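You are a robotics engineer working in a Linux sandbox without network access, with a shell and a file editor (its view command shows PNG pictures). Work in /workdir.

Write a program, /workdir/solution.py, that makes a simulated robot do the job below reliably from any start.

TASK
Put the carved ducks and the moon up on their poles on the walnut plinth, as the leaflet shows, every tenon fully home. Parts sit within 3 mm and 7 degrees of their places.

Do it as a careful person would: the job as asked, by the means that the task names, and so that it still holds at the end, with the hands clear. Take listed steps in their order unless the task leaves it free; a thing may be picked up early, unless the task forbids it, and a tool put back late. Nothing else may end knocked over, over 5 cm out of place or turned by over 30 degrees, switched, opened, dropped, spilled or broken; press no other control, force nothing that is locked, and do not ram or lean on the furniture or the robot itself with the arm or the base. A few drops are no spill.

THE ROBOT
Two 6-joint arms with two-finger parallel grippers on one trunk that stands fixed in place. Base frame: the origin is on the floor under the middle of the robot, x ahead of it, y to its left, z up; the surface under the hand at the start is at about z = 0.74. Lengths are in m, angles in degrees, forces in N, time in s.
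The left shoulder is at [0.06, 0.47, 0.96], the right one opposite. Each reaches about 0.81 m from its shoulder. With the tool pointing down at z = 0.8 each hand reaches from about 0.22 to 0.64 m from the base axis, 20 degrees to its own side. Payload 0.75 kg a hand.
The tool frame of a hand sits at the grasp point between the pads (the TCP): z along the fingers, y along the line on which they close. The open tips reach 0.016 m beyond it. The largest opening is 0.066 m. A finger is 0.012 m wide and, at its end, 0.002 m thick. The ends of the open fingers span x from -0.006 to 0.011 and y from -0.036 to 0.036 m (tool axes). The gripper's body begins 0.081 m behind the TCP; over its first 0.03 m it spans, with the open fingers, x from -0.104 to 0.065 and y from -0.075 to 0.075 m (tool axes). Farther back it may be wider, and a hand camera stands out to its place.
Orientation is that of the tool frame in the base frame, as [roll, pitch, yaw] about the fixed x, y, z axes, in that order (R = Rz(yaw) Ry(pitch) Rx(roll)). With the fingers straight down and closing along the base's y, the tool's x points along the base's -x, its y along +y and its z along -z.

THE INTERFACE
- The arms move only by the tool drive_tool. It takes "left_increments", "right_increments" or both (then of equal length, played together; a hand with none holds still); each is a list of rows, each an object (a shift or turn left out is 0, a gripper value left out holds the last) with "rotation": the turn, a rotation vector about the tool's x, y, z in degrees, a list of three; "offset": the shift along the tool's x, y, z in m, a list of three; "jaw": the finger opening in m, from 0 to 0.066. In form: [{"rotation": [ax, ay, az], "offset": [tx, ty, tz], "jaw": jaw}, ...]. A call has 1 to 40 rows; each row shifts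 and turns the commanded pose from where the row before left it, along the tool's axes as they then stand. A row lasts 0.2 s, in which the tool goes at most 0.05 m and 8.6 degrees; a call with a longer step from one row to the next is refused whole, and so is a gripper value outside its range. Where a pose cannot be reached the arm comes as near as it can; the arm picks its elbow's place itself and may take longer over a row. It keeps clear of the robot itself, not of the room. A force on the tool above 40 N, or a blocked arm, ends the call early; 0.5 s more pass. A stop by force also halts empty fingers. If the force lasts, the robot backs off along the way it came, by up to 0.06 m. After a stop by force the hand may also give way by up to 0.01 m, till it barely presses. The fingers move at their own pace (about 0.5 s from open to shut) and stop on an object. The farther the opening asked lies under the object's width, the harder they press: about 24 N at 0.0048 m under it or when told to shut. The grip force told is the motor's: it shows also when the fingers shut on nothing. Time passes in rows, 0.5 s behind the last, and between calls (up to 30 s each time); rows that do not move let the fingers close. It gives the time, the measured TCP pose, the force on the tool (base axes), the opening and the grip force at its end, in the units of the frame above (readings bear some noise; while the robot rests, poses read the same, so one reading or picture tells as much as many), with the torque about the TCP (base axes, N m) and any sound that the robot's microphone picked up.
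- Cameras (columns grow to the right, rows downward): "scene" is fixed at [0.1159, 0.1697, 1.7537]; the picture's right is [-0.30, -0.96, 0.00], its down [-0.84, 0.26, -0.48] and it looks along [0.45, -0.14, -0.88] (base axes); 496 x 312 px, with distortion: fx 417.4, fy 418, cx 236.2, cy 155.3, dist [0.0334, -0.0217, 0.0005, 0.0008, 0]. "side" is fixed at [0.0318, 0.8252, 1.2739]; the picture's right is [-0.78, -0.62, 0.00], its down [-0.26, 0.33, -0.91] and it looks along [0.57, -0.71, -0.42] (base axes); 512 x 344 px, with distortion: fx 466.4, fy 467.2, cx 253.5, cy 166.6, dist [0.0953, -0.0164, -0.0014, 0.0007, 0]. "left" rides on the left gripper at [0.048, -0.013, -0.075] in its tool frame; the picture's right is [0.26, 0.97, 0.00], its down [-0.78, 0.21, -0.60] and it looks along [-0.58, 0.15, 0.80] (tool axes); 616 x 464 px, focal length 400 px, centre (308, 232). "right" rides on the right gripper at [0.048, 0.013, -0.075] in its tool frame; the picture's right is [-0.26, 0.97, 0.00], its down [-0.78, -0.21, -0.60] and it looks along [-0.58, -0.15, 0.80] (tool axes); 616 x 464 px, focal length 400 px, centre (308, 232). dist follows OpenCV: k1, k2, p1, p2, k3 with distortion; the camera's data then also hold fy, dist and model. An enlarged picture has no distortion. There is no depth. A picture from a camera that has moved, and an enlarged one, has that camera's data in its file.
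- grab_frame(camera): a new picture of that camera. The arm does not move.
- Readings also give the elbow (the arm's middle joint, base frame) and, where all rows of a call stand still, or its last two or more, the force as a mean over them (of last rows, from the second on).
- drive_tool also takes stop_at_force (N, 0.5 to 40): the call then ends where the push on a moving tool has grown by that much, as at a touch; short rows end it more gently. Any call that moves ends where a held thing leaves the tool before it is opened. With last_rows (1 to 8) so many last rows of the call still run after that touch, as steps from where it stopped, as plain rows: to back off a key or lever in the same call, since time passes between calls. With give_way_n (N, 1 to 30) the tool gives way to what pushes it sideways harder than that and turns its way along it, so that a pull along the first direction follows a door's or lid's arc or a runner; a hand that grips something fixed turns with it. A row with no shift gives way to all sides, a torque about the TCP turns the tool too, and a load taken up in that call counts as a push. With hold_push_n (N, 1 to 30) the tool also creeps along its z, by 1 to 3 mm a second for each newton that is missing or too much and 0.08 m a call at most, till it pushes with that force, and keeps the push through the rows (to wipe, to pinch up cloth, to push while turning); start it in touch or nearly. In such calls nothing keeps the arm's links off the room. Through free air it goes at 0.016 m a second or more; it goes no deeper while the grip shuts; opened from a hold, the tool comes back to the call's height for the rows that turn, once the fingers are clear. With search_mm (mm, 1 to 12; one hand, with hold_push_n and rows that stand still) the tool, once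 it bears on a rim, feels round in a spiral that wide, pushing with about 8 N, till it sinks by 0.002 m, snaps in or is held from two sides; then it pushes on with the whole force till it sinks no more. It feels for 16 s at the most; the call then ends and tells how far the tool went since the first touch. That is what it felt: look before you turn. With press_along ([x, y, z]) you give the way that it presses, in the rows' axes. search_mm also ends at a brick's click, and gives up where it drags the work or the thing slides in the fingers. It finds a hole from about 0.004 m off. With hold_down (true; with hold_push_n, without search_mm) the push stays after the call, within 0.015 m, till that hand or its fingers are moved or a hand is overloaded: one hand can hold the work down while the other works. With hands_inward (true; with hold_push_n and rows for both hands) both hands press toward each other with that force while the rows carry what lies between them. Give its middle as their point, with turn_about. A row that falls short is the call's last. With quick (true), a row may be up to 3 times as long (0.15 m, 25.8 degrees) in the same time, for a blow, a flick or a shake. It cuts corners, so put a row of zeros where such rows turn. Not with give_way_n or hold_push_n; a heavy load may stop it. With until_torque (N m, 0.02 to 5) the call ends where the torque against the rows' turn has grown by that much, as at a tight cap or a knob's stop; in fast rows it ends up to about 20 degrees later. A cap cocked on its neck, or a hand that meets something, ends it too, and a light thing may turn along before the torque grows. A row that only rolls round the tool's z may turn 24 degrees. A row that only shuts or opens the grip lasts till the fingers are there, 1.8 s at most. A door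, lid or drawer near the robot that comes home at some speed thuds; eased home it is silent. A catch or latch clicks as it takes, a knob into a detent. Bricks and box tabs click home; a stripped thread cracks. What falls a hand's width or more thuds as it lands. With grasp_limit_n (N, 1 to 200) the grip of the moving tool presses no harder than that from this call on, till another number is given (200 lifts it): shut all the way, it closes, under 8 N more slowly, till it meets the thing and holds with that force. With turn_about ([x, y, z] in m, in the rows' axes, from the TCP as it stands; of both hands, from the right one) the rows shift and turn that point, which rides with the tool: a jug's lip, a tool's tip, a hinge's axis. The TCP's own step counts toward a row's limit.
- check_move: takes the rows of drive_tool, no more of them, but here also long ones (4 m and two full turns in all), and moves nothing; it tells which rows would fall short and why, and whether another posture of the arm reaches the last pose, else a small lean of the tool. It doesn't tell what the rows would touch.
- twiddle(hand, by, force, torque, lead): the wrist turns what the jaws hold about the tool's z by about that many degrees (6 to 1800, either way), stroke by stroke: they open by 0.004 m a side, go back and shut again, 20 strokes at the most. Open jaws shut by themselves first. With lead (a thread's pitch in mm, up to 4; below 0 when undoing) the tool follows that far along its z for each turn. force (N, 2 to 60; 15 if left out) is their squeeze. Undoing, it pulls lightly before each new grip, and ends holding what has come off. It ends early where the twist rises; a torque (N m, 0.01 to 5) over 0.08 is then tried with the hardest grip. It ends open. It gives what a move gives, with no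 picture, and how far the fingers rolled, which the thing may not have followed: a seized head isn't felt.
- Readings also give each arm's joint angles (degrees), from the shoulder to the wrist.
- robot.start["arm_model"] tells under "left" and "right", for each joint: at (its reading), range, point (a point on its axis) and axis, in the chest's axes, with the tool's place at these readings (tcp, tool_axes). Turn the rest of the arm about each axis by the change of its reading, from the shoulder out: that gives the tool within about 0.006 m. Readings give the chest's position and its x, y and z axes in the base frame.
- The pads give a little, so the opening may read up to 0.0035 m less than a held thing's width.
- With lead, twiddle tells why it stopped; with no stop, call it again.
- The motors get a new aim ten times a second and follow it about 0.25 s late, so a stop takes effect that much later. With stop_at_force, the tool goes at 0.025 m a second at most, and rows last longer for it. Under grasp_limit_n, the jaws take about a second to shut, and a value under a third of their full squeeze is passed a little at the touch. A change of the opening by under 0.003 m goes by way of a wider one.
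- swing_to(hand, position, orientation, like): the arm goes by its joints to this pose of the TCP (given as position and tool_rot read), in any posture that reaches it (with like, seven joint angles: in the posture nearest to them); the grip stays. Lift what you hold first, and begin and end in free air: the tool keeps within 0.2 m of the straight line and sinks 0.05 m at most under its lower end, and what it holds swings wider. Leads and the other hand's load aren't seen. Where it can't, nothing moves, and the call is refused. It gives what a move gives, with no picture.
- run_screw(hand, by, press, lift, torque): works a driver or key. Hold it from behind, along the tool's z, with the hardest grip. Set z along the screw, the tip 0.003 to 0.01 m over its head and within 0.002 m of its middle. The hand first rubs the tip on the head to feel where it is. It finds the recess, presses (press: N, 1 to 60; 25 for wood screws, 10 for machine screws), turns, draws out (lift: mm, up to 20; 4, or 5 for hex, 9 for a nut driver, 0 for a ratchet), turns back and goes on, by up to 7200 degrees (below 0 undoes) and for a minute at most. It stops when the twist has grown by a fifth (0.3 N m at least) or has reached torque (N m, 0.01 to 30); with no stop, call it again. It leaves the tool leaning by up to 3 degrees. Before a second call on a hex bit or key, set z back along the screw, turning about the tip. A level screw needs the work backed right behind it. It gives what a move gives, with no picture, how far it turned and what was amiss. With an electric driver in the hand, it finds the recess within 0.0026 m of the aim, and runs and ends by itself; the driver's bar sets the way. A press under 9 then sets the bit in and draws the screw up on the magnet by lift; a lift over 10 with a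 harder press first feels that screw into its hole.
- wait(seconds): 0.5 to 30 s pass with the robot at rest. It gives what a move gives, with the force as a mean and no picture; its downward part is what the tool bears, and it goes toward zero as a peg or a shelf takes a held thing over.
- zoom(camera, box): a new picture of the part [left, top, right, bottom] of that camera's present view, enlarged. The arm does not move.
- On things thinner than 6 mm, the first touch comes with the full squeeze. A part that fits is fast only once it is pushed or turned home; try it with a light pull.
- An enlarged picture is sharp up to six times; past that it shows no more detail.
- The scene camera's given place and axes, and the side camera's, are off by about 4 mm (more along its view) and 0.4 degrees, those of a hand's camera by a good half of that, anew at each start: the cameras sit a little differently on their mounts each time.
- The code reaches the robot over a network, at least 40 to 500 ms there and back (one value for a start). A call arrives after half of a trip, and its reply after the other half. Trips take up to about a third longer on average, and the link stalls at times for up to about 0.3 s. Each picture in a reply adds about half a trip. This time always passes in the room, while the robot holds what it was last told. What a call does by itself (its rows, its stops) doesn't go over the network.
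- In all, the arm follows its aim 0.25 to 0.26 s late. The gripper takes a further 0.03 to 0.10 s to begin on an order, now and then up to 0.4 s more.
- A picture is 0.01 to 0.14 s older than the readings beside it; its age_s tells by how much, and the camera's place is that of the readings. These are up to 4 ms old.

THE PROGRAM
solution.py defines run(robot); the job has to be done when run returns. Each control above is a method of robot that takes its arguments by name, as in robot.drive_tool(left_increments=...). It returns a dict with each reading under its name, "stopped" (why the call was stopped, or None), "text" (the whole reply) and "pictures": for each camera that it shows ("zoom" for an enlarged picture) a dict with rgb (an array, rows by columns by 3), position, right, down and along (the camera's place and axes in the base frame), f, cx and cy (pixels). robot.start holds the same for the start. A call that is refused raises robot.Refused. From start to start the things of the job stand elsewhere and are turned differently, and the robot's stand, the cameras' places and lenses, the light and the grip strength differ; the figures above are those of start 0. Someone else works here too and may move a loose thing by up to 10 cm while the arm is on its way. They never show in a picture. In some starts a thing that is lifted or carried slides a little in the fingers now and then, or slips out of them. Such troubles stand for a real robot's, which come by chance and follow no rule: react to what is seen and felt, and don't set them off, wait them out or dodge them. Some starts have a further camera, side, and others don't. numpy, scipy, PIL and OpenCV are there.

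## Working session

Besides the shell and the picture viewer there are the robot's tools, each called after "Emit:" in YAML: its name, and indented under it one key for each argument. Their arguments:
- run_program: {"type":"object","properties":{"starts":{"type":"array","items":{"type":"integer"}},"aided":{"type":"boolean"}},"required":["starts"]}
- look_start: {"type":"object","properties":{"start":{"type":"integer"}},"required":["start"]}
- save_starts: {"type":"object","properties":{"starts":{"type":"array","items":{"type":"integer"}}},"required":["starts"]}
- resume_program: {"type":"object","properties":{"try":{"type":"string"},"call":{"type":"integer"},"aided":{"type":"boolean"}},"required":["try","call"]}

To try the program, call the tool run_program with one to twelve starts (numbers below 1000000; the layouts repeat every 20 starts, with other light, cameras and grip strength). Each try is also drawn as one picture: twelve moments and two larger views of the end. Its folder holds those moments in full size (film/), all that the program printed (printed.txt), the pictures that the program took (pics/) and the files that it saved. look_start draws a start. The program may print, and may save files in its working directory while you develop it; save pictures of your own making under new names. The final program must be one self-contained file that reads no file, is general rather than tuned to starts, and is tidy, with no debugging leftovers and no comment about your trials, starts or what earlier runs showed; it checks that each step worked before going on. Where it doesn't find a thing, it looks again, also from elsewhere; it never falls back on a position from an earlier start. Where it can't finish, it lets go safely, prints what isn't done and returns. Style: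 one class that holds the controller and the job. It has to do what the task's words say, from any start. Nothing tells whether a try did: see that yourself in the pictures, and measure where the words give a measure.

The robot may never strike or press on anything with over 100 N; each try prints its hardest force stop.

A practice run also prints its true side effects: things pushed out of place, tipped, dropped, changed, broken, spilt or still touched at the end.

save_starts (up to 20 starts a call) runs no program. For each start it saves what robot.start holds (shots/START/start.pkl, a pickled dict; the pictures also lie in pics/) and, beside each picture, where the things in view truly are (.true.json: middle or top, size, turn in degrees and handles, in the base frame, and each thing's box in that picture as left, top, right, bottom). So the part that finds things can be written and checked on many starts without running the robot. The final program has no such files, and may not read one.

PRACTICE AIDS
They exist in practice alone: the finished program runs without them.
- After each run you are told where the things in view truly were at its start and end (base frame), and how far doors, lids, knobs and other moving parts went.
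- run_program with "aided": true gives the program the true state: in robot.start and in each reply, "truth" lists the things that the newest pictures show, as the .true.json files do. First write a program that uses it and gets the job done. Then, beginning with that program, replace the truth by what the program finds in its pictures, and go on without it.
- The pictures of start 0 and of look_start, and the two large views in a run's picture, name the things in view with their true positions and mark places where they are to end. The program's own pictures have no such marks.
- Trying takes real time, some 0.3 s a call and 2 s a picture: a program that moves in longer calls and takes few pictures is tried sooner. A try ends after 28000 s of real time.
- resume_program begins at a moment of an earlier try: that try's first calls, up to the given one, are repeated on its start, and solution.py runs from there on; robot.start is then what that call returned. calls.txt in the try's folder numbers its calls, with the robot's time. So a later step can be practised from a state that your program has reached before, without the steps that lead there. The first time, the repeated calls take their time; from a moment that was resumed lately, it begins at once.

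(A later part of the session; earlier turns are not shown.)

Emit:
run_program:
  starts: [114,115,116,117,118,119,120,121,122,123,124,125]

```text
start 114: the program ran to its end; ended at 1517 s after 1043 calls; force stops 0; side effects: none; picture: runs/035_start114/film.png
truly, at the start (base frame, m): walnut plinth middle [0.537, 0.133, 0.758], turned -93.0 degrees; shortest pole middle [0.516, 0.348, 0.787], turned -87.0 degrees; cherry duck body middle [0.587, -0.11, 0.767], turned -90.0 degrees; cherry duck head middle [0.523, -0.216, 0.781], turned -90.0 degrees; short pole middle [0.509, 0.478, 0.8], turned -87.0 degrees; black duck body middle [0.459, -0.11, 0.767], turned -90.0 degrees; black duck head middle [0.651, -0.216, 0.781], turned -90.0 degrees; middle pole middle [0.512, 0.413, 0.812], turned -87.0 degrees; pale duck body middle [0.523, -0.11, 0.767], turned -90.0 degrees; pale duck head middle [0.459, -0.216, 0.781], turned -90.0 degrees; long pole middle [0.609, 0.483, 0.825], turned -87.0 degrees; walnut duck body middle [0.651, -0.11, 0.767], turned -90.0 degrees; walnut duck head middle [0.587, -0.216, 0.781], turned -90.0 degrees; longest pole middle [0.612, 0.418, 0.837], turned -87.0 degrees; gilded moon middle [0.616, 0.353, 0.789], turned -87.0 degrees; duck board middle [0.555, -0.155, 0.751], turned -90.0 degrees
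truly, at the end (base frame, m): walnut plinth middle [0.537, 0.133, 0.758], turned -93.0 degrees; shortest pole middle [0.512, 0.207, 0.799], turned -3.0 degrees; cherry duck body middle [0.513, 0.215, 0.84], turned -93.0 degrees; cherry duck head middle [0.511, 0.176, 0.868], turned -93.0 degrees; short pole middle [0.503, 0.063, 0.812], turned -3.0 degrees; black duck body middle [0.503, 0.054, 0.865], turned 87.0 degrees; black duck head middle [0.505, 0.093, 0.893], turned 87.0 degrees; middle pole middle [0.565, 0.016, 0.824], turned 177.0 degrees; pale duck body middle [0.565, 0.008, 0.89], turned 87.0 degrees; pale duck head middle [0.567, 0.046, 0.918], turned 87.0 degrees; long pole middle [0.578, 0.246, 0.837], turned -93.0 degrees; walnut duck body middle [0.578, 0.254, 0.915], turned -93.0 degrees; walnut duck head middle [0.577, 0.216, 0.943], turned -93.0 degrees; longest pole middle [0.571, 0.131, 0.849], turned -93.0 degrees; gilded moon middle [0.571, 0.131, 0.946], turned -93.0 degrees; blue duster middle [0.484, 0.624, 0.755]
All parts are home.

start 115: the program ran to its end; ended at 1975 s after 1250 calls; force stops 0; side effects: none; picture: runs/035_start115/film.png
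truly, at the start (base frame, m): walnut plinth middle [0.536, 0.133, 0.758], turned -91.0 degrees; shortest pole middle [0.506, 0.357, 0.787], turned -98.0 degrees; cherry duck body middle [0.587, -0.11, 0.767], turned -90.0 degrees; cherry duck head middle [0.523, -0.216, 0.781], turned -90.0 degrees; short pole middle [0.524, 0.486, 0.8], turned -98.0 degrees; black duck body middle [0.459, -0.11, 0.767], turned -90.0 degrees; black duck head middle [0.651, -0.216, 0.781], turned -90.0 degrees; middle pole middle [0.515, 0.421, 0.812], turned -98.0 degrees; pale duck body middle [0.523, -0.11, 0.767], turned -90.0 degrees; pale duck head middle [0.459, -0.216, 0.781], turned -90.0 degrees; long pole middle [0.623, 0.472, 0.825], turned -98.0 degrees; walnut duck body middle [0.651, -0.11, 0.767], turned -90.0 degrees; walnut duck head middle [0.587, -0.216, 0.781], turned -90.0 degrees; longest pole middle [0.614, 0.407, 0.837], turned -98.0 degrees; gilded moon middle [0.605, 0.343, 0.789], turned -98.0 degrees; blue duster middle [0.484, 0.624, 0.755]
truly, at the end (base frame, m): walnut plinth middle [0.536, 0.133, 0.758], turned -91.0 degrees; shortest pole middle [0.509, 0.205, 0.799], turned -1.0 degrees; cherry duck body middle [0.509, 0.213, 0.84], turned -91.0 degrees; cherry duck head middle [0.508, 0.174, 0.868], turned -91.0 degrees; short pole middle [0.505, 0.061, 0.812], turned -1.0 degrees; black duck body middle [0.505, 0.053, 0.865], turned 90.0 degrees; black duck head middle [0.505, 0.092, 0.893], turned 89.0 degrees; middle pole middle [0.568, 0.017, 0.824], turned 179.0 degrees; pale duck body middle [0.568, 0.008, 0.89], turned 89.0 degrees; pale duck head middle [0.569, 0.047, 0.918], turned 89.0 degrees; long pole middle [0.574, 0.247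, 0.837], turned 179.0 degrees; walnut duck body middle [0.574, 0.255, 0.915], turned -91.0 degrees; walnut duck head middle [0.573, 0.216, 0.943], turned -91.0 degrees; longest pole middle [0.571, 0.132, 0.849], turned 179.0 degrees; gilded moon middle [0.571, 0.131, 0.946], turned -91.0 degrees; blue duster middle [0.484, 0.624, 0.755]
All parts are home.

start 116: the program ran to its end; ended at 1512 s after 1071 calls; force stops 0; side effects: none; picture: runs/035_start116/film.png
truly, at the start (base frame, m): walnut plinth middle [0.55, 0.13, 0.758], turned -90.0 degrees; shortest pole middle [0.518, 0.349, 0.787], turned -89.0 degrees; cherry duck body middle [0.587, -0.11, 0.767], turned -90.0 degrees; cherry duck head middle [0.523, -0.216, 0.781], turned -90.0 degrees; short pole middle [0.516, 0.479, 0.8], turned -89.0 degrees; black duck body middle [0.459, -0.11, 0.767], turned -90.0 degrees; black duck head middle [0.651, -0.216, 0.781], turned -90.0 degrees; middle pole middle [0.517, 0.414, 0.812], turned -89.0 degrees; pale duck body middle [0.523, -0.11, 0.767], turned -90.0 degrees; pale duck head middle [0.459, -0.216, 0.781], turned -90.0 degrees; long pole middle [0.616, 0.481, 0.825], turned -89.0 degrees; walnut duck body middle [0.651, -0.11, 0.767], turned -90.0 degrees; walnut duck head middle [0.587, -0.216, 0.781], turned -90.0 degrees; longest pole middle [0.617, 0.416, 0.837], turned -89.0 degrees; gilded moon middle [0.618, 0.351, 0.789], turned -89.0 degrees; duck board middle [0.555, -0.155, 0.751], turned -90.0 degrees
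truly, at the end (base frame, m): walnut plinth middle [0.55, 0.13, 0.758], turned -90.0 degrees; shortest pole middle [0.521, 0.202, 0.799], turned 0.0 degrees; cherry duck body middle [0.521, 0.21, 0.84], turned -89.0 degrees; cherry duck head middle [0.522, 0.171, 0.868], turned -90.0 degrees; short pole middle [0.521, 0.058, 0.812], turned 0.0 degrees; black duck body middle [0.521, 0.05, 0.865], turned 90.0 degrees; black duck head middle [0.522, 0.089, 0.893], turned 90.0 degrees; middle pole middle [0.585, 0.015, 0.824], turned -179.0 degrees; pale duck body middle [0.585, 0.006, 0.89], turned 90.0 degrees; pale duck head middle [0.585, 0.045, 0.918], turned 90.0 degrees; long pole middle [0.585, 0.245, 0.837], turned -89.0 degrees; walnut duck body middle [0.585, 0.253, 0.915], turned -90.0 degrees; walnut duck head middle [0.585, 0.214, 0.943], turned -90.0 degrees; longest pole middle [0.585, 0.13, 0.849], turned -180.0 degrees; gilded moon middle [0.586, 0.13, 0.946], turned -89.0 degrees; blue duster middle [0.484, 0.624, 0.755]
All parts are home.

start 117: the program ran to its end; ended at 1666 s after 1090 calls; force stops 0; side effects: none; picture: runs/035_start117/film.png
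truly, at the start (base frame, m): walnut plinth middle [0.55, 0.132, 0.758], turned -98.0 degrees; shortest pole middle [0.51, 0.345, 0.787], turned -90.0 degrees; cherry duck body middle [0.587, -0.11, 0.767], turned -90.0 degrees; cherry duck head middle [0.523, -0.215, 0.781], turned -90.0 degrees; short pole middle [0.51, 0.475, 0.8], turned -90.0 degrees; black duck body middle [0.459, -0.11, 0.767], turned -90.0 degrees; black duck head middle [0.651, -0.215, 0.781], turned -90.0 degrees; middle pole middle [0.51, 0.41, 0.812], turned -90.0 degrees; pale duck body middle [0.523, -0.11, 0.767], turned -90.0 degrees; pale duck head middle [0.459, -0.215, 0.781], turned -90.0 degrees; long pole middle [0.61, 0.475, 0.825], turned -90.0 degrees; walnut duck body middle [0.651, -0.11, 0.767], turned -90.0 degrees; walnut duck head middle [0.587, -0.215, 0.781], turned -90.0 degrees; longest pole middle [0.61, 0.41, 0.837], turned -90.0 degrees; gilded moon middle [0.61, 0.345, 0.789], turned -90.0 degrees; duck board middle [0.555, -0.155, 0.751], turned -90.0 degrees
truly, at the end (base frame, m): walnut plinth middle [0.55, 0.132, 0.758], turned -98.0 degrees; shortest pole middle [0.531, 0.207, 0.799], turned -7.0 degrees; cherry duck body middle [0.532, 0.215, 0.84], turned -98.0 degrees; cherry duck head middle [0.527, 0.177, 0.868], turned -97.0 degrees; short pole middle [0.511, 0.064, 0.812], turned -8.0 degrees; black duck body middle [0.511, 0.055, 0.865], turned 82.0 degrees; black duck head middle [0.516, 0.094, 0.893], turned 83.0 degrees; middle pole middle [0.569, 0.013, 0.824], turned 172.0 degrees; pale duck body middle [0.568, 0.005, 0.89], turned 82.0 degrees; pale duck head middle [0.574, 0.043, 0.918], turned 82.0 degrees; long pole middle [0.6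, 0.241, 0.837], turned -98.0 degrees; walnut duck body middle [0.601, 0.249, 0.915], turned -98.0 degrees; walnut duck head middle [0.596, 0.211, 0.943], turned -98.0 degrees; longest pole middle [0.585, 0.127, 0.849], turned -98.0 degrees; gilded moon middle [0.585, 0.127, 0.946], turned -97.0 degrees; blue duster middle [0.483, 0.624, 0.755]
All parts are home.

start 118: the program ran to its end; ended at 1763 s after 1090 calls; force stops 0; side effects: none; picture: runs/035_start118/film.png
truly, at the start (base frame, m): walnut plinth middle [0.529, 0.128, 0.758], turned -90.0 degrees; shortest pole middle [0.51, 0.361, 0.787], turned -95.0 degrees; cherry duck body middle [0.587, -0.11, 0.767], turned -90.0 degrees; cherry duck head middle [0.523, -0.216, 0.781], turned -90.0 degrees; short pole middle [0.522, 0.49, 0.8], turned -95.0 degrees; black duck body middle [0.459, -0.11, 0.767], turned -90.0 degrees; black duck head middle [0.651, -0.216, 0.781], turned -90.0 degrees; middle pole middle [0.516, 0.426, 0.812], turned -95.0 degrees; pale duck body middle [0.523, -0.11, 0.767], turned -90.0 degrees; pale duck head middle [0.459, -0.216, 0.781], turned -90.0 degrees; long pole middle [0.622, 0.481, 0.825], turned -95.0 degrees; walnut duck body middle [0.651, -0.11, 0.767], turned -90.0 degrees; walnut duck head middle [0.587, -0.216, 0.781], turned -90.0 degrees; longest pole middle [0.616, 0.417, 0.837], turned -95.0 degrees; gilded moon middle [0.61, 0.352, 0.789], turned -95.0 degrees; duck board middle [0.555, -0.155, 0.751], turned -90.0 degrees
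truly, at the end (base frame, m): walnut plinth middle [0.529, 0.128, 0.758], turned -90.0 degrees; shortest pole middle [0.5, 0.2, 0.799], turned 0.0 degrees; cherry duck body middle [0.5, 0.208, 0.84], turned -89.0 degrees; cherry duck head middle [0.5, 0.169, 0.868], turned -90.0 degrees; short pole middle [0.5, 0.056, 0.812], turned 0.0 degrees; black duck body middle [0.501, 0.048, 0.865], turned 90.0 degrees; black duck head middle [0.501, 0.087, 0.893], turned 90.0 degrees; middle pole middle [0.564, 0.014, 0.824], turned -179.0 degrees; pale duck body middle [0.564, 0.005, 0.89], turned 91.0 degrees; pale duck head middle [0.564, 0.044, 0.918], turned 90.0 degrees; long pole middle [0.563, 0.243, 0.837], turned -180.0 degrees; walnut duck body middle [0.563, 0.252, 0.915], turned -90.0 degrees; walnut duck head middle [0.563, 0.213, 0.943], turned -90.0 degrees; longest pole middle [0.564, 0.129, 0.849], turned -180.0 degrees; gilded moon middle [0.564, 0.128, 0.946], turned -90.0 degrees; blue duster middle [0.484, 0.624, 0.755]
All parts are home.

start 119: the program ran to its end; ended at 1803 s after 1074 calls; force stops 0; side effects: none; picture: runs/035_start119/film.png
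truly, at the start (base frame, m): walnut plinth middle [0.526, 0.132, 0.758], turned -98.0 degrees; shortest pole middle [0.523, 0.352, 0.787], turned -94.0 degrees; cherry duck body middle [0.587, -0.11, 0.767], turned -90.0 degrees; cherry duck head middle [0.523, -0.216, 0.781], turned -90.0 degrees; short pole middle [0.532, 0.481, 0.8], turned -94.0 degrees; black duck body middle [0.459, -0.11, 0.767], turned -90.0 degrees; black duck head middle [0.651, -0.216, 0.781], turned -90.0 degrees; middle pole middle [0.528, 0.416, 0.812], turned -94.0 degrees; pale duck body middle [0.523, -0.11, 0.767], turned -90.0 degrees; pale duck head middle [0.459, -0.216, 0.781], turned -90.0 degrees; long pole middle [0.632, 0.474, 0.825], turned -94.0 degrees; walnut duck body middle [0.651, -0.11, 0.767], turned -90.0 degrees; walnut duck head middle [0.587, -0.216, 0.781], turned -90.0 degrees; longest pole middle [0.627, 0.41, 0.837], turned -94.0 degrees; gilded moon middle [0.623, 0.345, 0.789], turned -94.0 degrees; duck board middle [0.555, -0.155, 0.751], turned -90.0 degrees
truly, at the end (base frame, m): walnut plinth middle [0.526, 0.132, 0.758], turned -98.0 degrees; shortest pole middle [0.507, 0.208, 0.799], turned -7.0 degrees; cherry duck body middle [0.508, 0.216, 0.84], turned -97.0 degrees; cherry duck head middle [0.503, 0.177, 0.868], turned -98.0 degrees; short pole middle [0.487, 0.065, 0.812], turned -8.0 degrees; black duck body middle [0.486, 0.057, 0.865], turned 82.0 degrees; black duck head middle [0.492, 0.096, 0.893], turned 82.0 degrees; middle pole middle [0.545, 0.014, 0.824], turned 172.0 degrees; pale duck body middle [0.543, 0.005, 0.89], turned 83.0 degrees; pale duck head middle [0.548, 0.044, 0.918], turned 82.0 degrees; long pole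 middle [0.576, 0.242, 0.837], turned -98.0 degrees; walnut duck body middle [0.577, 0.25, 0.915], turned -98.0 degrees; walnut duck head middle [0.571, 0.212, 0.943], turned -98.0 degrees; longest pole middle [0.56, 0.128, 0.849], turned -97.0 degrees; gilded moon middle [0.561, 0.127, 0.946], turned -97.0 degrees; blue duster middle [0.484, 0.624, 0.755]
All parts are home.

start 120: the program ran to its end; ended at 1535 s after 1123 calls; force stops 0; side effects: none; picture: runs/035_start120/film.png
truly, at the start (base frame, m): walnut plinth middle [0.546, 0.125, 0.758], turned -84.0 degrees; shortest pole middle [0.51, 0.345, 0.787], turned -90.0 degrees; cherry duck body middle [0.587, -0.11, 0.767], turned -90.0 degrees; cherry duck head middle [0.523, -0.215, 0.781], turned -90.0 degrees; short pole middle [0.51, 0.475, 0.8], turned -90.0 degrees; black duck body middle [0.459, -0.11, 0.767], turned -90.0 degrees; black duck head middle [0.651, -0.215, 0.781], turned -90.0 degrees; middle pole middle [0.51, 0.41, 0.812], turned -90.0 degrees; pale duck body middle [0.523, -0.11, 0.767], turned -90.0 degrees; pale duck head middle [0.459, -0.215, 0.781], turned -90.0 degrees; long pole middle [0.61, 0.475, 0.825], turned -90.0 degrees; walnut duck body middle [0.651, -0.11, 0.767], turned -90.0 degrees; walnut duck head middle [0.587, -0.215, 0.781], turned -90.0 degrees; longest pole middle [0.61, 0.41, 0.837], turned -90.0 degrees; gilded moon middle [0.61, 0.345, 0.789], turned -90.0 degrees; duck board middle [0.555, -0.155, 0.751], turned -90.0 degrees
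truly, at the end (base frame, m): walnut plinth middle [0.545, 0.125, 0.758], turned -84.0 degrees; shortest pole middle [0.509, 0.194, 0.799], turned 6.0 degrees; cherry duck body middle [0.508, 0.202, 0.84], turned -85.0 degrees; cherry duck head middle [0.512, 0.163, 0.868], turned -85.0 degrees; short pole middle [0.524, 0.051, 0.812], turned 6.0 degrees; black duck body middle [0.525, 0.042, 0.865], turned 95.0 degrees; black duck head middle [0.521, 0.081, 0.893], turned 96.0 degrees; middle pole middle [0.591, 0.014, 0.824], turned 6.0 degrees; pale duck body middle [0.592, 0.005, 0.89], turned 96.0 degrees; pale duck head middle [0.588, 0.044, 0.918], turned 96.0 degrees; long pole middle [0.569, 0.243, 0.837], turned -84.0 degrees; walnut duck body middle [0.569, 0.251, 0.915], turned -84.0 degrees; walnut duck head middle [0.573, 0.212, 0.943], turned -85.0 degrees; longest pole middle [0.581, 0.128, 0.849], turned -174.0 degrees; gilded moon middle [0.581, 0.128, 0.946], turned -84.0 degrees; blue duster middle [0.483, 0.624, 0.755]
All parts are home.

start 121: the program ran to its end; ended at 1723 s after 1079 calls; force stops 0; side effects: none; picture: runs/035_start121/film.png
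truly, at the start (base frame, m): walnut plinth middle [0.55, 0.13, 0.758], turned -90.0 degrees; shortest pole middle [0.521, 0.36, 0.787], turned -85.0 degrees; cherry duck body middle [0.587, -0.11, 0.767], turned -90.0 degrees; cherry duck head middle [0.523, -0.216, 0.781], turned -90.0 degrees; short pole middle [0.509, 0.489, 0.8], turned -85.0 degrees; black duck body middle [0.459, -0.11, 0.767], turned -90.0 degrees; black duck head middle [0.651, -0.216, 0.781], turned -90.0 degrees; middle pole middle [0.515, 0.424, 0.812], turned -85.0 degrees; pale duck body middle [0.523, -0.11, 0.767], turned -90.0 degrees; pale duck head middle [0.459, -0.216, 0.781], turned -90.0 degrees; long pole middle [0.609, 0.498, 0.825], turned -85.0 degrees; walnut duck body middle [0.651, -0.11, 0.767], turned -90.0 degrees; walnut duck head middle [0.587, -0.216, 0.781], turned -90.0 degrees; longest pole middle [0.615, 0.433, 0.837], turned -85.0 degrees; gilded moon middle [0.62, 0.369, 0.789], turned -85.0 degrees; duck board middle [0.555, -0.155, 0.751], turned -90.0 degrees
truly, at the end (base frame, m): walnut plinth middle [0.55, 0.13, 0.758], turned -90.0 degrees; shortest pole middle [0.521, 0.202, 0.799], turned 0.0 degrees; cherry duck body middle [0.522, 0.211, 0.84], turned -90.0 degrees; cherry duck head middle [0.522, 0.172, 0.868], turned -90.0 degrees; short pole middle [0.521, 0.058, 0.812], turned 0.0 degrees; black duck body middle [0.521, 0.049, 0.865], turned 90.0 degrees; black duck head middle [0.521, 0.088, 0.893], turned 91.0 degrees; middle pole middle [0.585, 0.015, 0.824], turned -180.0 degrees; pale duck body middle [0.585, 0.007, 0.89], turned 90.0 degrees; pale duck head middle [0.585, 0.045, 0.918], turned 91.0 degrees; long pole middle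 [0.585, 0.245, 0.837], turned -90.0 degrees; walnut duck body middle [0.585, 0.254, 0.915], turned -90.0 degrees; walnut duck head middle [0.585, 0.215, 0.943], turned -90.0 degrees; longest pole middle [0.585, 0.13, 0.849], turned -180.0 degrees; gilded moon middle [0.585, 0.13, 0.946], turned -90.0 degrees; blue duster middle [0.484, 0.624, 0.755]
All parts are home.

start 122: the program ran to its end; ended at 1765 s after 1065 calls; force stops 0; side effects: none; picture: runs/035_start122/film.png
truly, at the start (base frame, m): walnut plinth middle [0.528, 0.126, 0.758], turned -88.0 degrees; shortest pole middle [0.52, 0.344, 0.787], turned -91.0 degrees; cherry duck body middle [0.587, -0.11, 0.767], turned -90.0 degrees; cherry duck head middle [0.523, -0.216, 0.781], turned -90.0 degrees; short pole middle [0.523, 0.474, 0.8], turned -91.0 degrees; black duck body middle [0.459, -0.11, 0.767], turned -90.0 degrees; black duck head middle [0.651, -0.216, 0.781], turned -90.0 degrees; middle pole middle [0.522, 0.409, 0.812], turned -91.0 degrees; pale duck body middle [0.523, -0.11, 0.767], turned -90.0 degrees; pale duck head middle [0.459, -0.216, 0.781], turned -90.0 degrees; long pole middle [0.623, 0.471, 0.825], turned -91.0 degrees; walnut duck body middle [0.651, -0.11, 0.767], turned -90.0 degrees; walnut duck head middle [0.587, -0.216, 0.781], turned -90.0 degrees; longest pole middle [0.622, 0.406, 0.837], turned -91.0 degrees; gilded moon middle [0.62, 0.341, 0.789], turned -91.0 degrees; blue duster middle [0.484, 0.624, 0.755]
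truly, at the end (base frame, m): walnut plinth middle [0.528, 0.126, 0.758], turned -88.0 degrees; shortest pole middle [0.497, 0.197, 0.799], turned 3.0 degrees; cherry duck body middle [0.497, 0.206, 0.84], turned -87.0 degrees; cherry duck head middle [0.499, 0.167, 0.868], turned -88.0 degrees; short pole middle [0.502, 0.053, 0.812], turned -178.0 degrees; black duck body middle [0.503, 0.044, 0.865], turned 92.0 degrees; black duck head middle [0.501, 0.083, 0.893], turned 92.0 degrees; middle pole middle [0.568, 0.013, 0.824], turned -178.0 degrees; pale duck body middle [0.568, 0.004, 0.89], turned 92.0 degrees; pale duck head middle [0.567, 0.043, 0.918], turned 92.0 degrees; long pole middle [0.559, 0.242, 0.837], turned -176.0 degrees; walnut duck body middle [0.559, 0.251, 0.915], turned -88.0 degrees; walnut duck head middle [0.561, 0.212, 0.943], turned -88.0 degrees; longest pole middle [0.564, 0.127, 0.849], turned -87.0 degrees; gilded moon middle [0.564, 0.127, 0.946], turned -88.0 degrees; blue duster middle [0.484, 0.624, 0.755]
All parts are home.

start 123: the program ran to its end; ended at 1702 s after 1078 calls; force stops 0; side effects: none; picture: runs/035_start123/film.png
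truly, at the start (base frame, m): walnut plinth middle [0.528, 0.131, 0.758], turned -93.0 degrees; shortest pole middle [0.514, 0.35, 0.787], turned -96.0 degrees; cherry duck body middle [0.587, -0.11, 0.767], turned -90.0 degrees; cherry duck head middle [0.523, -0.216, 0.781], turned -90.0 degrees; short pole middle [0.528, 0.479, 0.8], turned -96.0 degrees; black duck body middle [0.459, -0.11, 0.767], turned -90.0 degrees; black duck head middle [0.651, -0.216, 0.781], turned -90.0 degrees; middle pole middle [0.521, 0.414, 0.812], turned -96.0 degrees; pale duck body middle [0.523, -0.11, 0.767], turned -90.0 degrees; pale duck head middle [0.459, -0.216, 0.781], turned -90.0 degrees; long pole middle [0.627, 0.468, 0.825], turned -96.0 degrees; walnut duck body middle [0.651, -0.11, 0.767], turned -90.0 degrees; walnut duck head middle [0.587, -0.216, 0.781], turned -90.0 degrees; longest pole middle [0.62, 0.403, 0.837], turned -96.0 degrees; gilded moon middle [0.613, 0.338, 0.789], turned -96.0 degrees; green t-shirt middle [0.608, -0.36, 0.784]
truly, at the end (base frame, m): walnut plinth middle [0.528, 0.131, 0.758], turned -93.0 degrees; shortest pole middle [0.503, 0.204, 0.799], turned -2.0 degrees; cherry duck body middle [0.503, 0.213, 0.84], turned -92.0 degrees; cherry duck head middle [0.501, 0.174, 0.868], turned -93.0 degrees; short pole middle [0.495, 0.061, 0.812], turned -3.0 degrees; black duck body middle [0.495, 0.052, 0.865], turned 85.0 degrees; black duck head middle [0.498, 0.091, 0.893], turned 87.0 degrees; middle pole middle [0.557, 0.014, 0.824], turned 177.0 degrees; pale duck body middle [0.557, 0.006, 0.89], turned 87.0 degrees; pale duck head middle [0.559, 0.045, 0.918], turned 87.0 degrees; long pole middle [0.569, 0.244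, 0.837], turned -93.0 degrees; walnut duck body middle [0.569, 0.253, 0.915], turned -93.0 degrees; walnut duck head middle [0.568, 0.214, 0.943], turned -92.0 degrees; longest pole middle [0.563, 0.129, 0.849], turned 178.0 degrees; gilded moon middle [0.563, 0.129, 0.946], turned -92.0 degrees; blue duster middle [0.484, 0.624, 0.755]
All parts are home.

start 124: the program ran to its end; ended at 1620 s after 1132 calls; force stops 0; side effects: none; picture: runs/035_start124/film.png
truly, at the start (base frame, m): walnut plinth middle [0.543, 0.125, 0.758], turned -84.0 degrees; shortest pole middle [0.517, 0.351, 0.787], turned -85.0 degrees; cherry duck body middle [0.587, -0.11, 0.767], turned -90.0 degrees; cherry duck head middle [0.523, -0.216, 0.781], turned -90.0 degrees; short pole middle [0.506, 0.48, 0.8], turned -85.0 degrees; black duck body middle [0.459, -0.11, 0.767], turned -90.0 degrees; black duck head middle [0.651, -0.216, 0.781], turned -90.0 degrees; middle pole middle [0.511, 0.416, 0.812], turned -85.0 degrees; pale duck body middle [0.523, -0.11, 0.767], turned -90.0 degrees; pale duck head middle [0.459, -0.216, 0.781], turned -90.0 degrees; long pole middle [0.605, 0.489, 0.825], turned -85.0 degrees; walnut duck body middle [0.651, -0.11, 0.767], turned -90.0 degrees; walnut duck head middle [0.587, -0.216, 0.781], turned -90.0 degrees; longest pole middle [0.611, 0.424, 0.837], turned -85.0 degrees; gilded moon middle [0.617, 0.36, 0.789], turned -85.0 degrees; duck board middle [0.555, -0.155, 0.751], turned -90.0 degrees
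truly, at the end (base frame, m): walnut plinth middle [0.543, 0.125, 0.758], turned -84.0 degrees; shortest pole middle [0.506, 0.193, 0.799], turned 6.0 degrees; cherry duck body middle [0.505, 0.202, 0.84], turned -83.0 degrees; cherry duck head middle [0.51, 0.163, 0.868], turned -83.0 degrees; short pole middle [0.522, 0.051, 0.812], turned 6.0 degrees; black duck body middle [0.523, 0.042, 0.865], turned 96.0 degrees; black duck head middle [0.519, 0.081, 0.893], turned 96.0 degrees; middle pole middle [0.59, 0.014, 0.824], turned -83.0 degrees; pale duck body middle [0.592, 0.006, 0.89], turned 96.0 degrees; pale duck head middle [0.587, 0.045, 0.918], turned 96.0 degrees; long pole middle [0.566, 0.243, 0.837], turned -84.0 degrees; walnut duck body middle [0.565, 0.251, 0.915], turned -84.0 degrees; walnut duck head middle [0.569, 0.213, 0.943], turned -84.0 degrees; longest pole middle [0.578, 0.129, 0.849], turned -83.0 degrees; gilded moon middle [0.578, 0.128, 0.946], turned -83.0 degrees; blue duster middle [0.484, 0.624, 0.755]
All parts are home.

start 125: the program ran to its end; ended at 1614 s after 1132 calls; force stops 0; side effects: none; picture: runs/035_start125/film.png
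truly, at the start (base frame, m): walnut plinth middle [0.539, 0.133, 0.758], turned -88.0 degrees; shortest pole middle [0.511, 0.351, 0.787], turned -90.0 degrees; cherry duck body middle [0.587, -0.11, 0.767], turned -90.0 degrees; cherry duck head middle [0.523, -0.216, 0.781], turned -90.0 degrees; short pole middle [0.511, 0.481, 0.8], turned -90.0 degrees; black duck body middle [0.459, -0.11, 0.767], turned -90.0 degrees; black duck head middle [0.651, -0.216, 0.781], turned -90.0 degrees; middle pole middle [0.511, 0.416, 0.812], turned -90.0 degrees; pale duck body middle [0.523, -0.11, 0.767], turned -90.0 degrees; pale duck head middle [0.459, -0.216, 0.781], turned -90.0 degrees; long pole middle [0.611, 0.481, 0.825], turned -90.0 degrees; walnut duck body middle [0.651, -0.11, 0.767], turned -90.0 degrees; walnut duck head middle [0.587, -0.216, 0.781], turned -90.0 degrees; longest pole middle [0.611, 0.416, 0.837], turned -90.0 degrees; gilded moon middle [0.611, 0.351, 0.789], turned -90.0 degrees; duck board middle [0.555, -0.155, 0.751], turned -90.0 degrees
truly, at the end (base frame, m): walnut plinth middle [0.539, 0.133, 0.758], turned -88.0 degrees; shortest pole middle [0.508, 0.204, 0.799], turned 2.0 degrees; cherry duck body middle [0.507, 0.212, 0.84], turned -89.0 degrees; cherry duck head middle [0.508, 0.173, 0.868], turned -88.0 degrees; short pole middle [0.513, 0.06, 0.812], turned 1.0 degrees; black duck body middle [0.513, 0.051, 0.865], turned 91.0 degrees; black duck head middle [0.512, 0.09, 0.893], turned 93.0 degrees; middle pole middle [0.578, 0.019, 0.824], turned -178.0 degrees; pale duck body middle [0.578, 0.01, 0.89], turned 92.0 degrees; pale duck head middle [0.577, 0.049, 0.918], turned 92.0 degrees; long pole middle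 [0.571, 0.249, 0.837], turned -88.0 degrees; walnut duck body middle [0.57, 0.257, 0.915], turned -88.0 degrees; walnut duck head middle [0.571, 0.218, 0.943], turned -88.0 degrees; longest pole middle [0.574, 0.134, 0.849], turned -178.0 degrees; gilded moon middle [0.574, 0.134, 0.946], turned -88.0 degrees; blue duster middle [0.484, 0.624, 0.755]
All parts are home.
```

View /workdir/runs/035_start119/film.png

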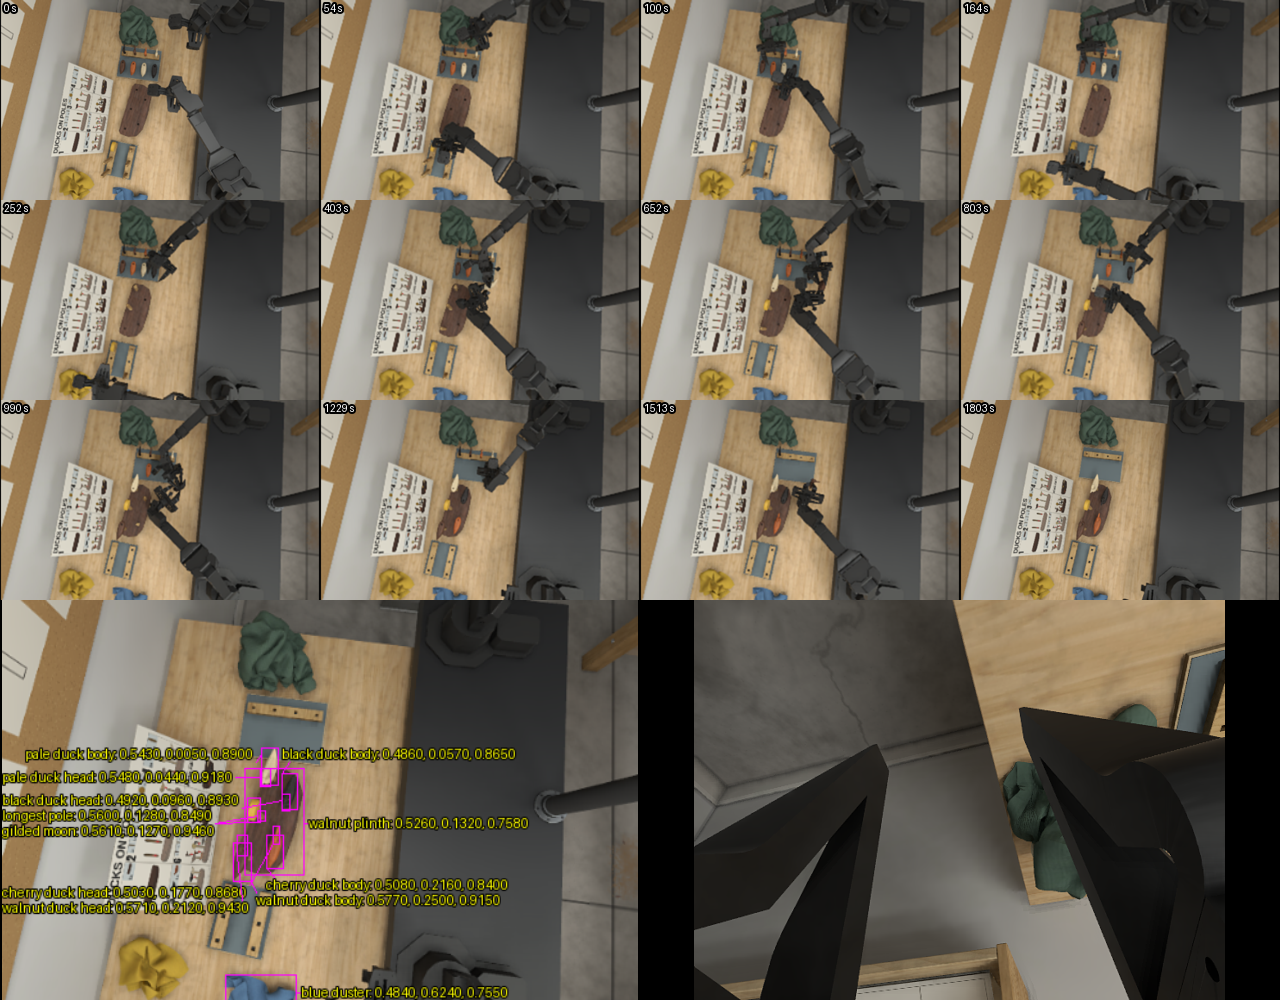

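```bash
cd /workdir; cmp solution.py runs/035_start119/solution.py && echo "solution.py is the file that ran"; cat runs/035_start*/printed.txt | sort | uniq -c; grep -n "print(" solution.py; grep -n "^import\|^from" solution.py; grep -ni "trial\|start [0-9]\|debug\|todo" solution.py
```

```text
solution.py is the file that ran
     12 All parts are home.
1852:            print(f'The {name} was not found.')
1865:                print(f'Setback: {setback}.')
1913:            print(f'Stopping: {setback}.')
1918:        print(f'Not done: {", ".join(self.undone())}.' if self.undone() else 'All parts are home.')
1920:            print('Not done: the board is not back in its place.')
6:from contextlib import suppress
7:from functools import lru_cache, partial
8:from itertools import islice, permutations, product
9:from types import SimpleNamespace as Record
11:import cv2
12:import numpy as np
13:from numpy.lib.stride_tricks import sliding_window_view
14:from scipy.optimize import linear_sum_assignment
15:from scipy.spatial import ConvexHull
16:from scipy.spatial.transform import Rotation
1002:            trials = [(base, 3, 8, pads), (base, [7, 1, 7], [5, 22, 5], pads), (base, 4, 20, pads)]
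1005:            trials = [(base, [8, 8, 0], [0, 0, 6], None)] if base in BASES else []
1006:            if name != base or not trials:
1007:                trials.append((name, 0.3, 1.5, None) if self.is_seated(name)
1010:        for (loose, *doubt), views in product(trials, orders):
1049:        """Puts a thing at a place on trial, and tells how well it fits the last pictures there."""
```

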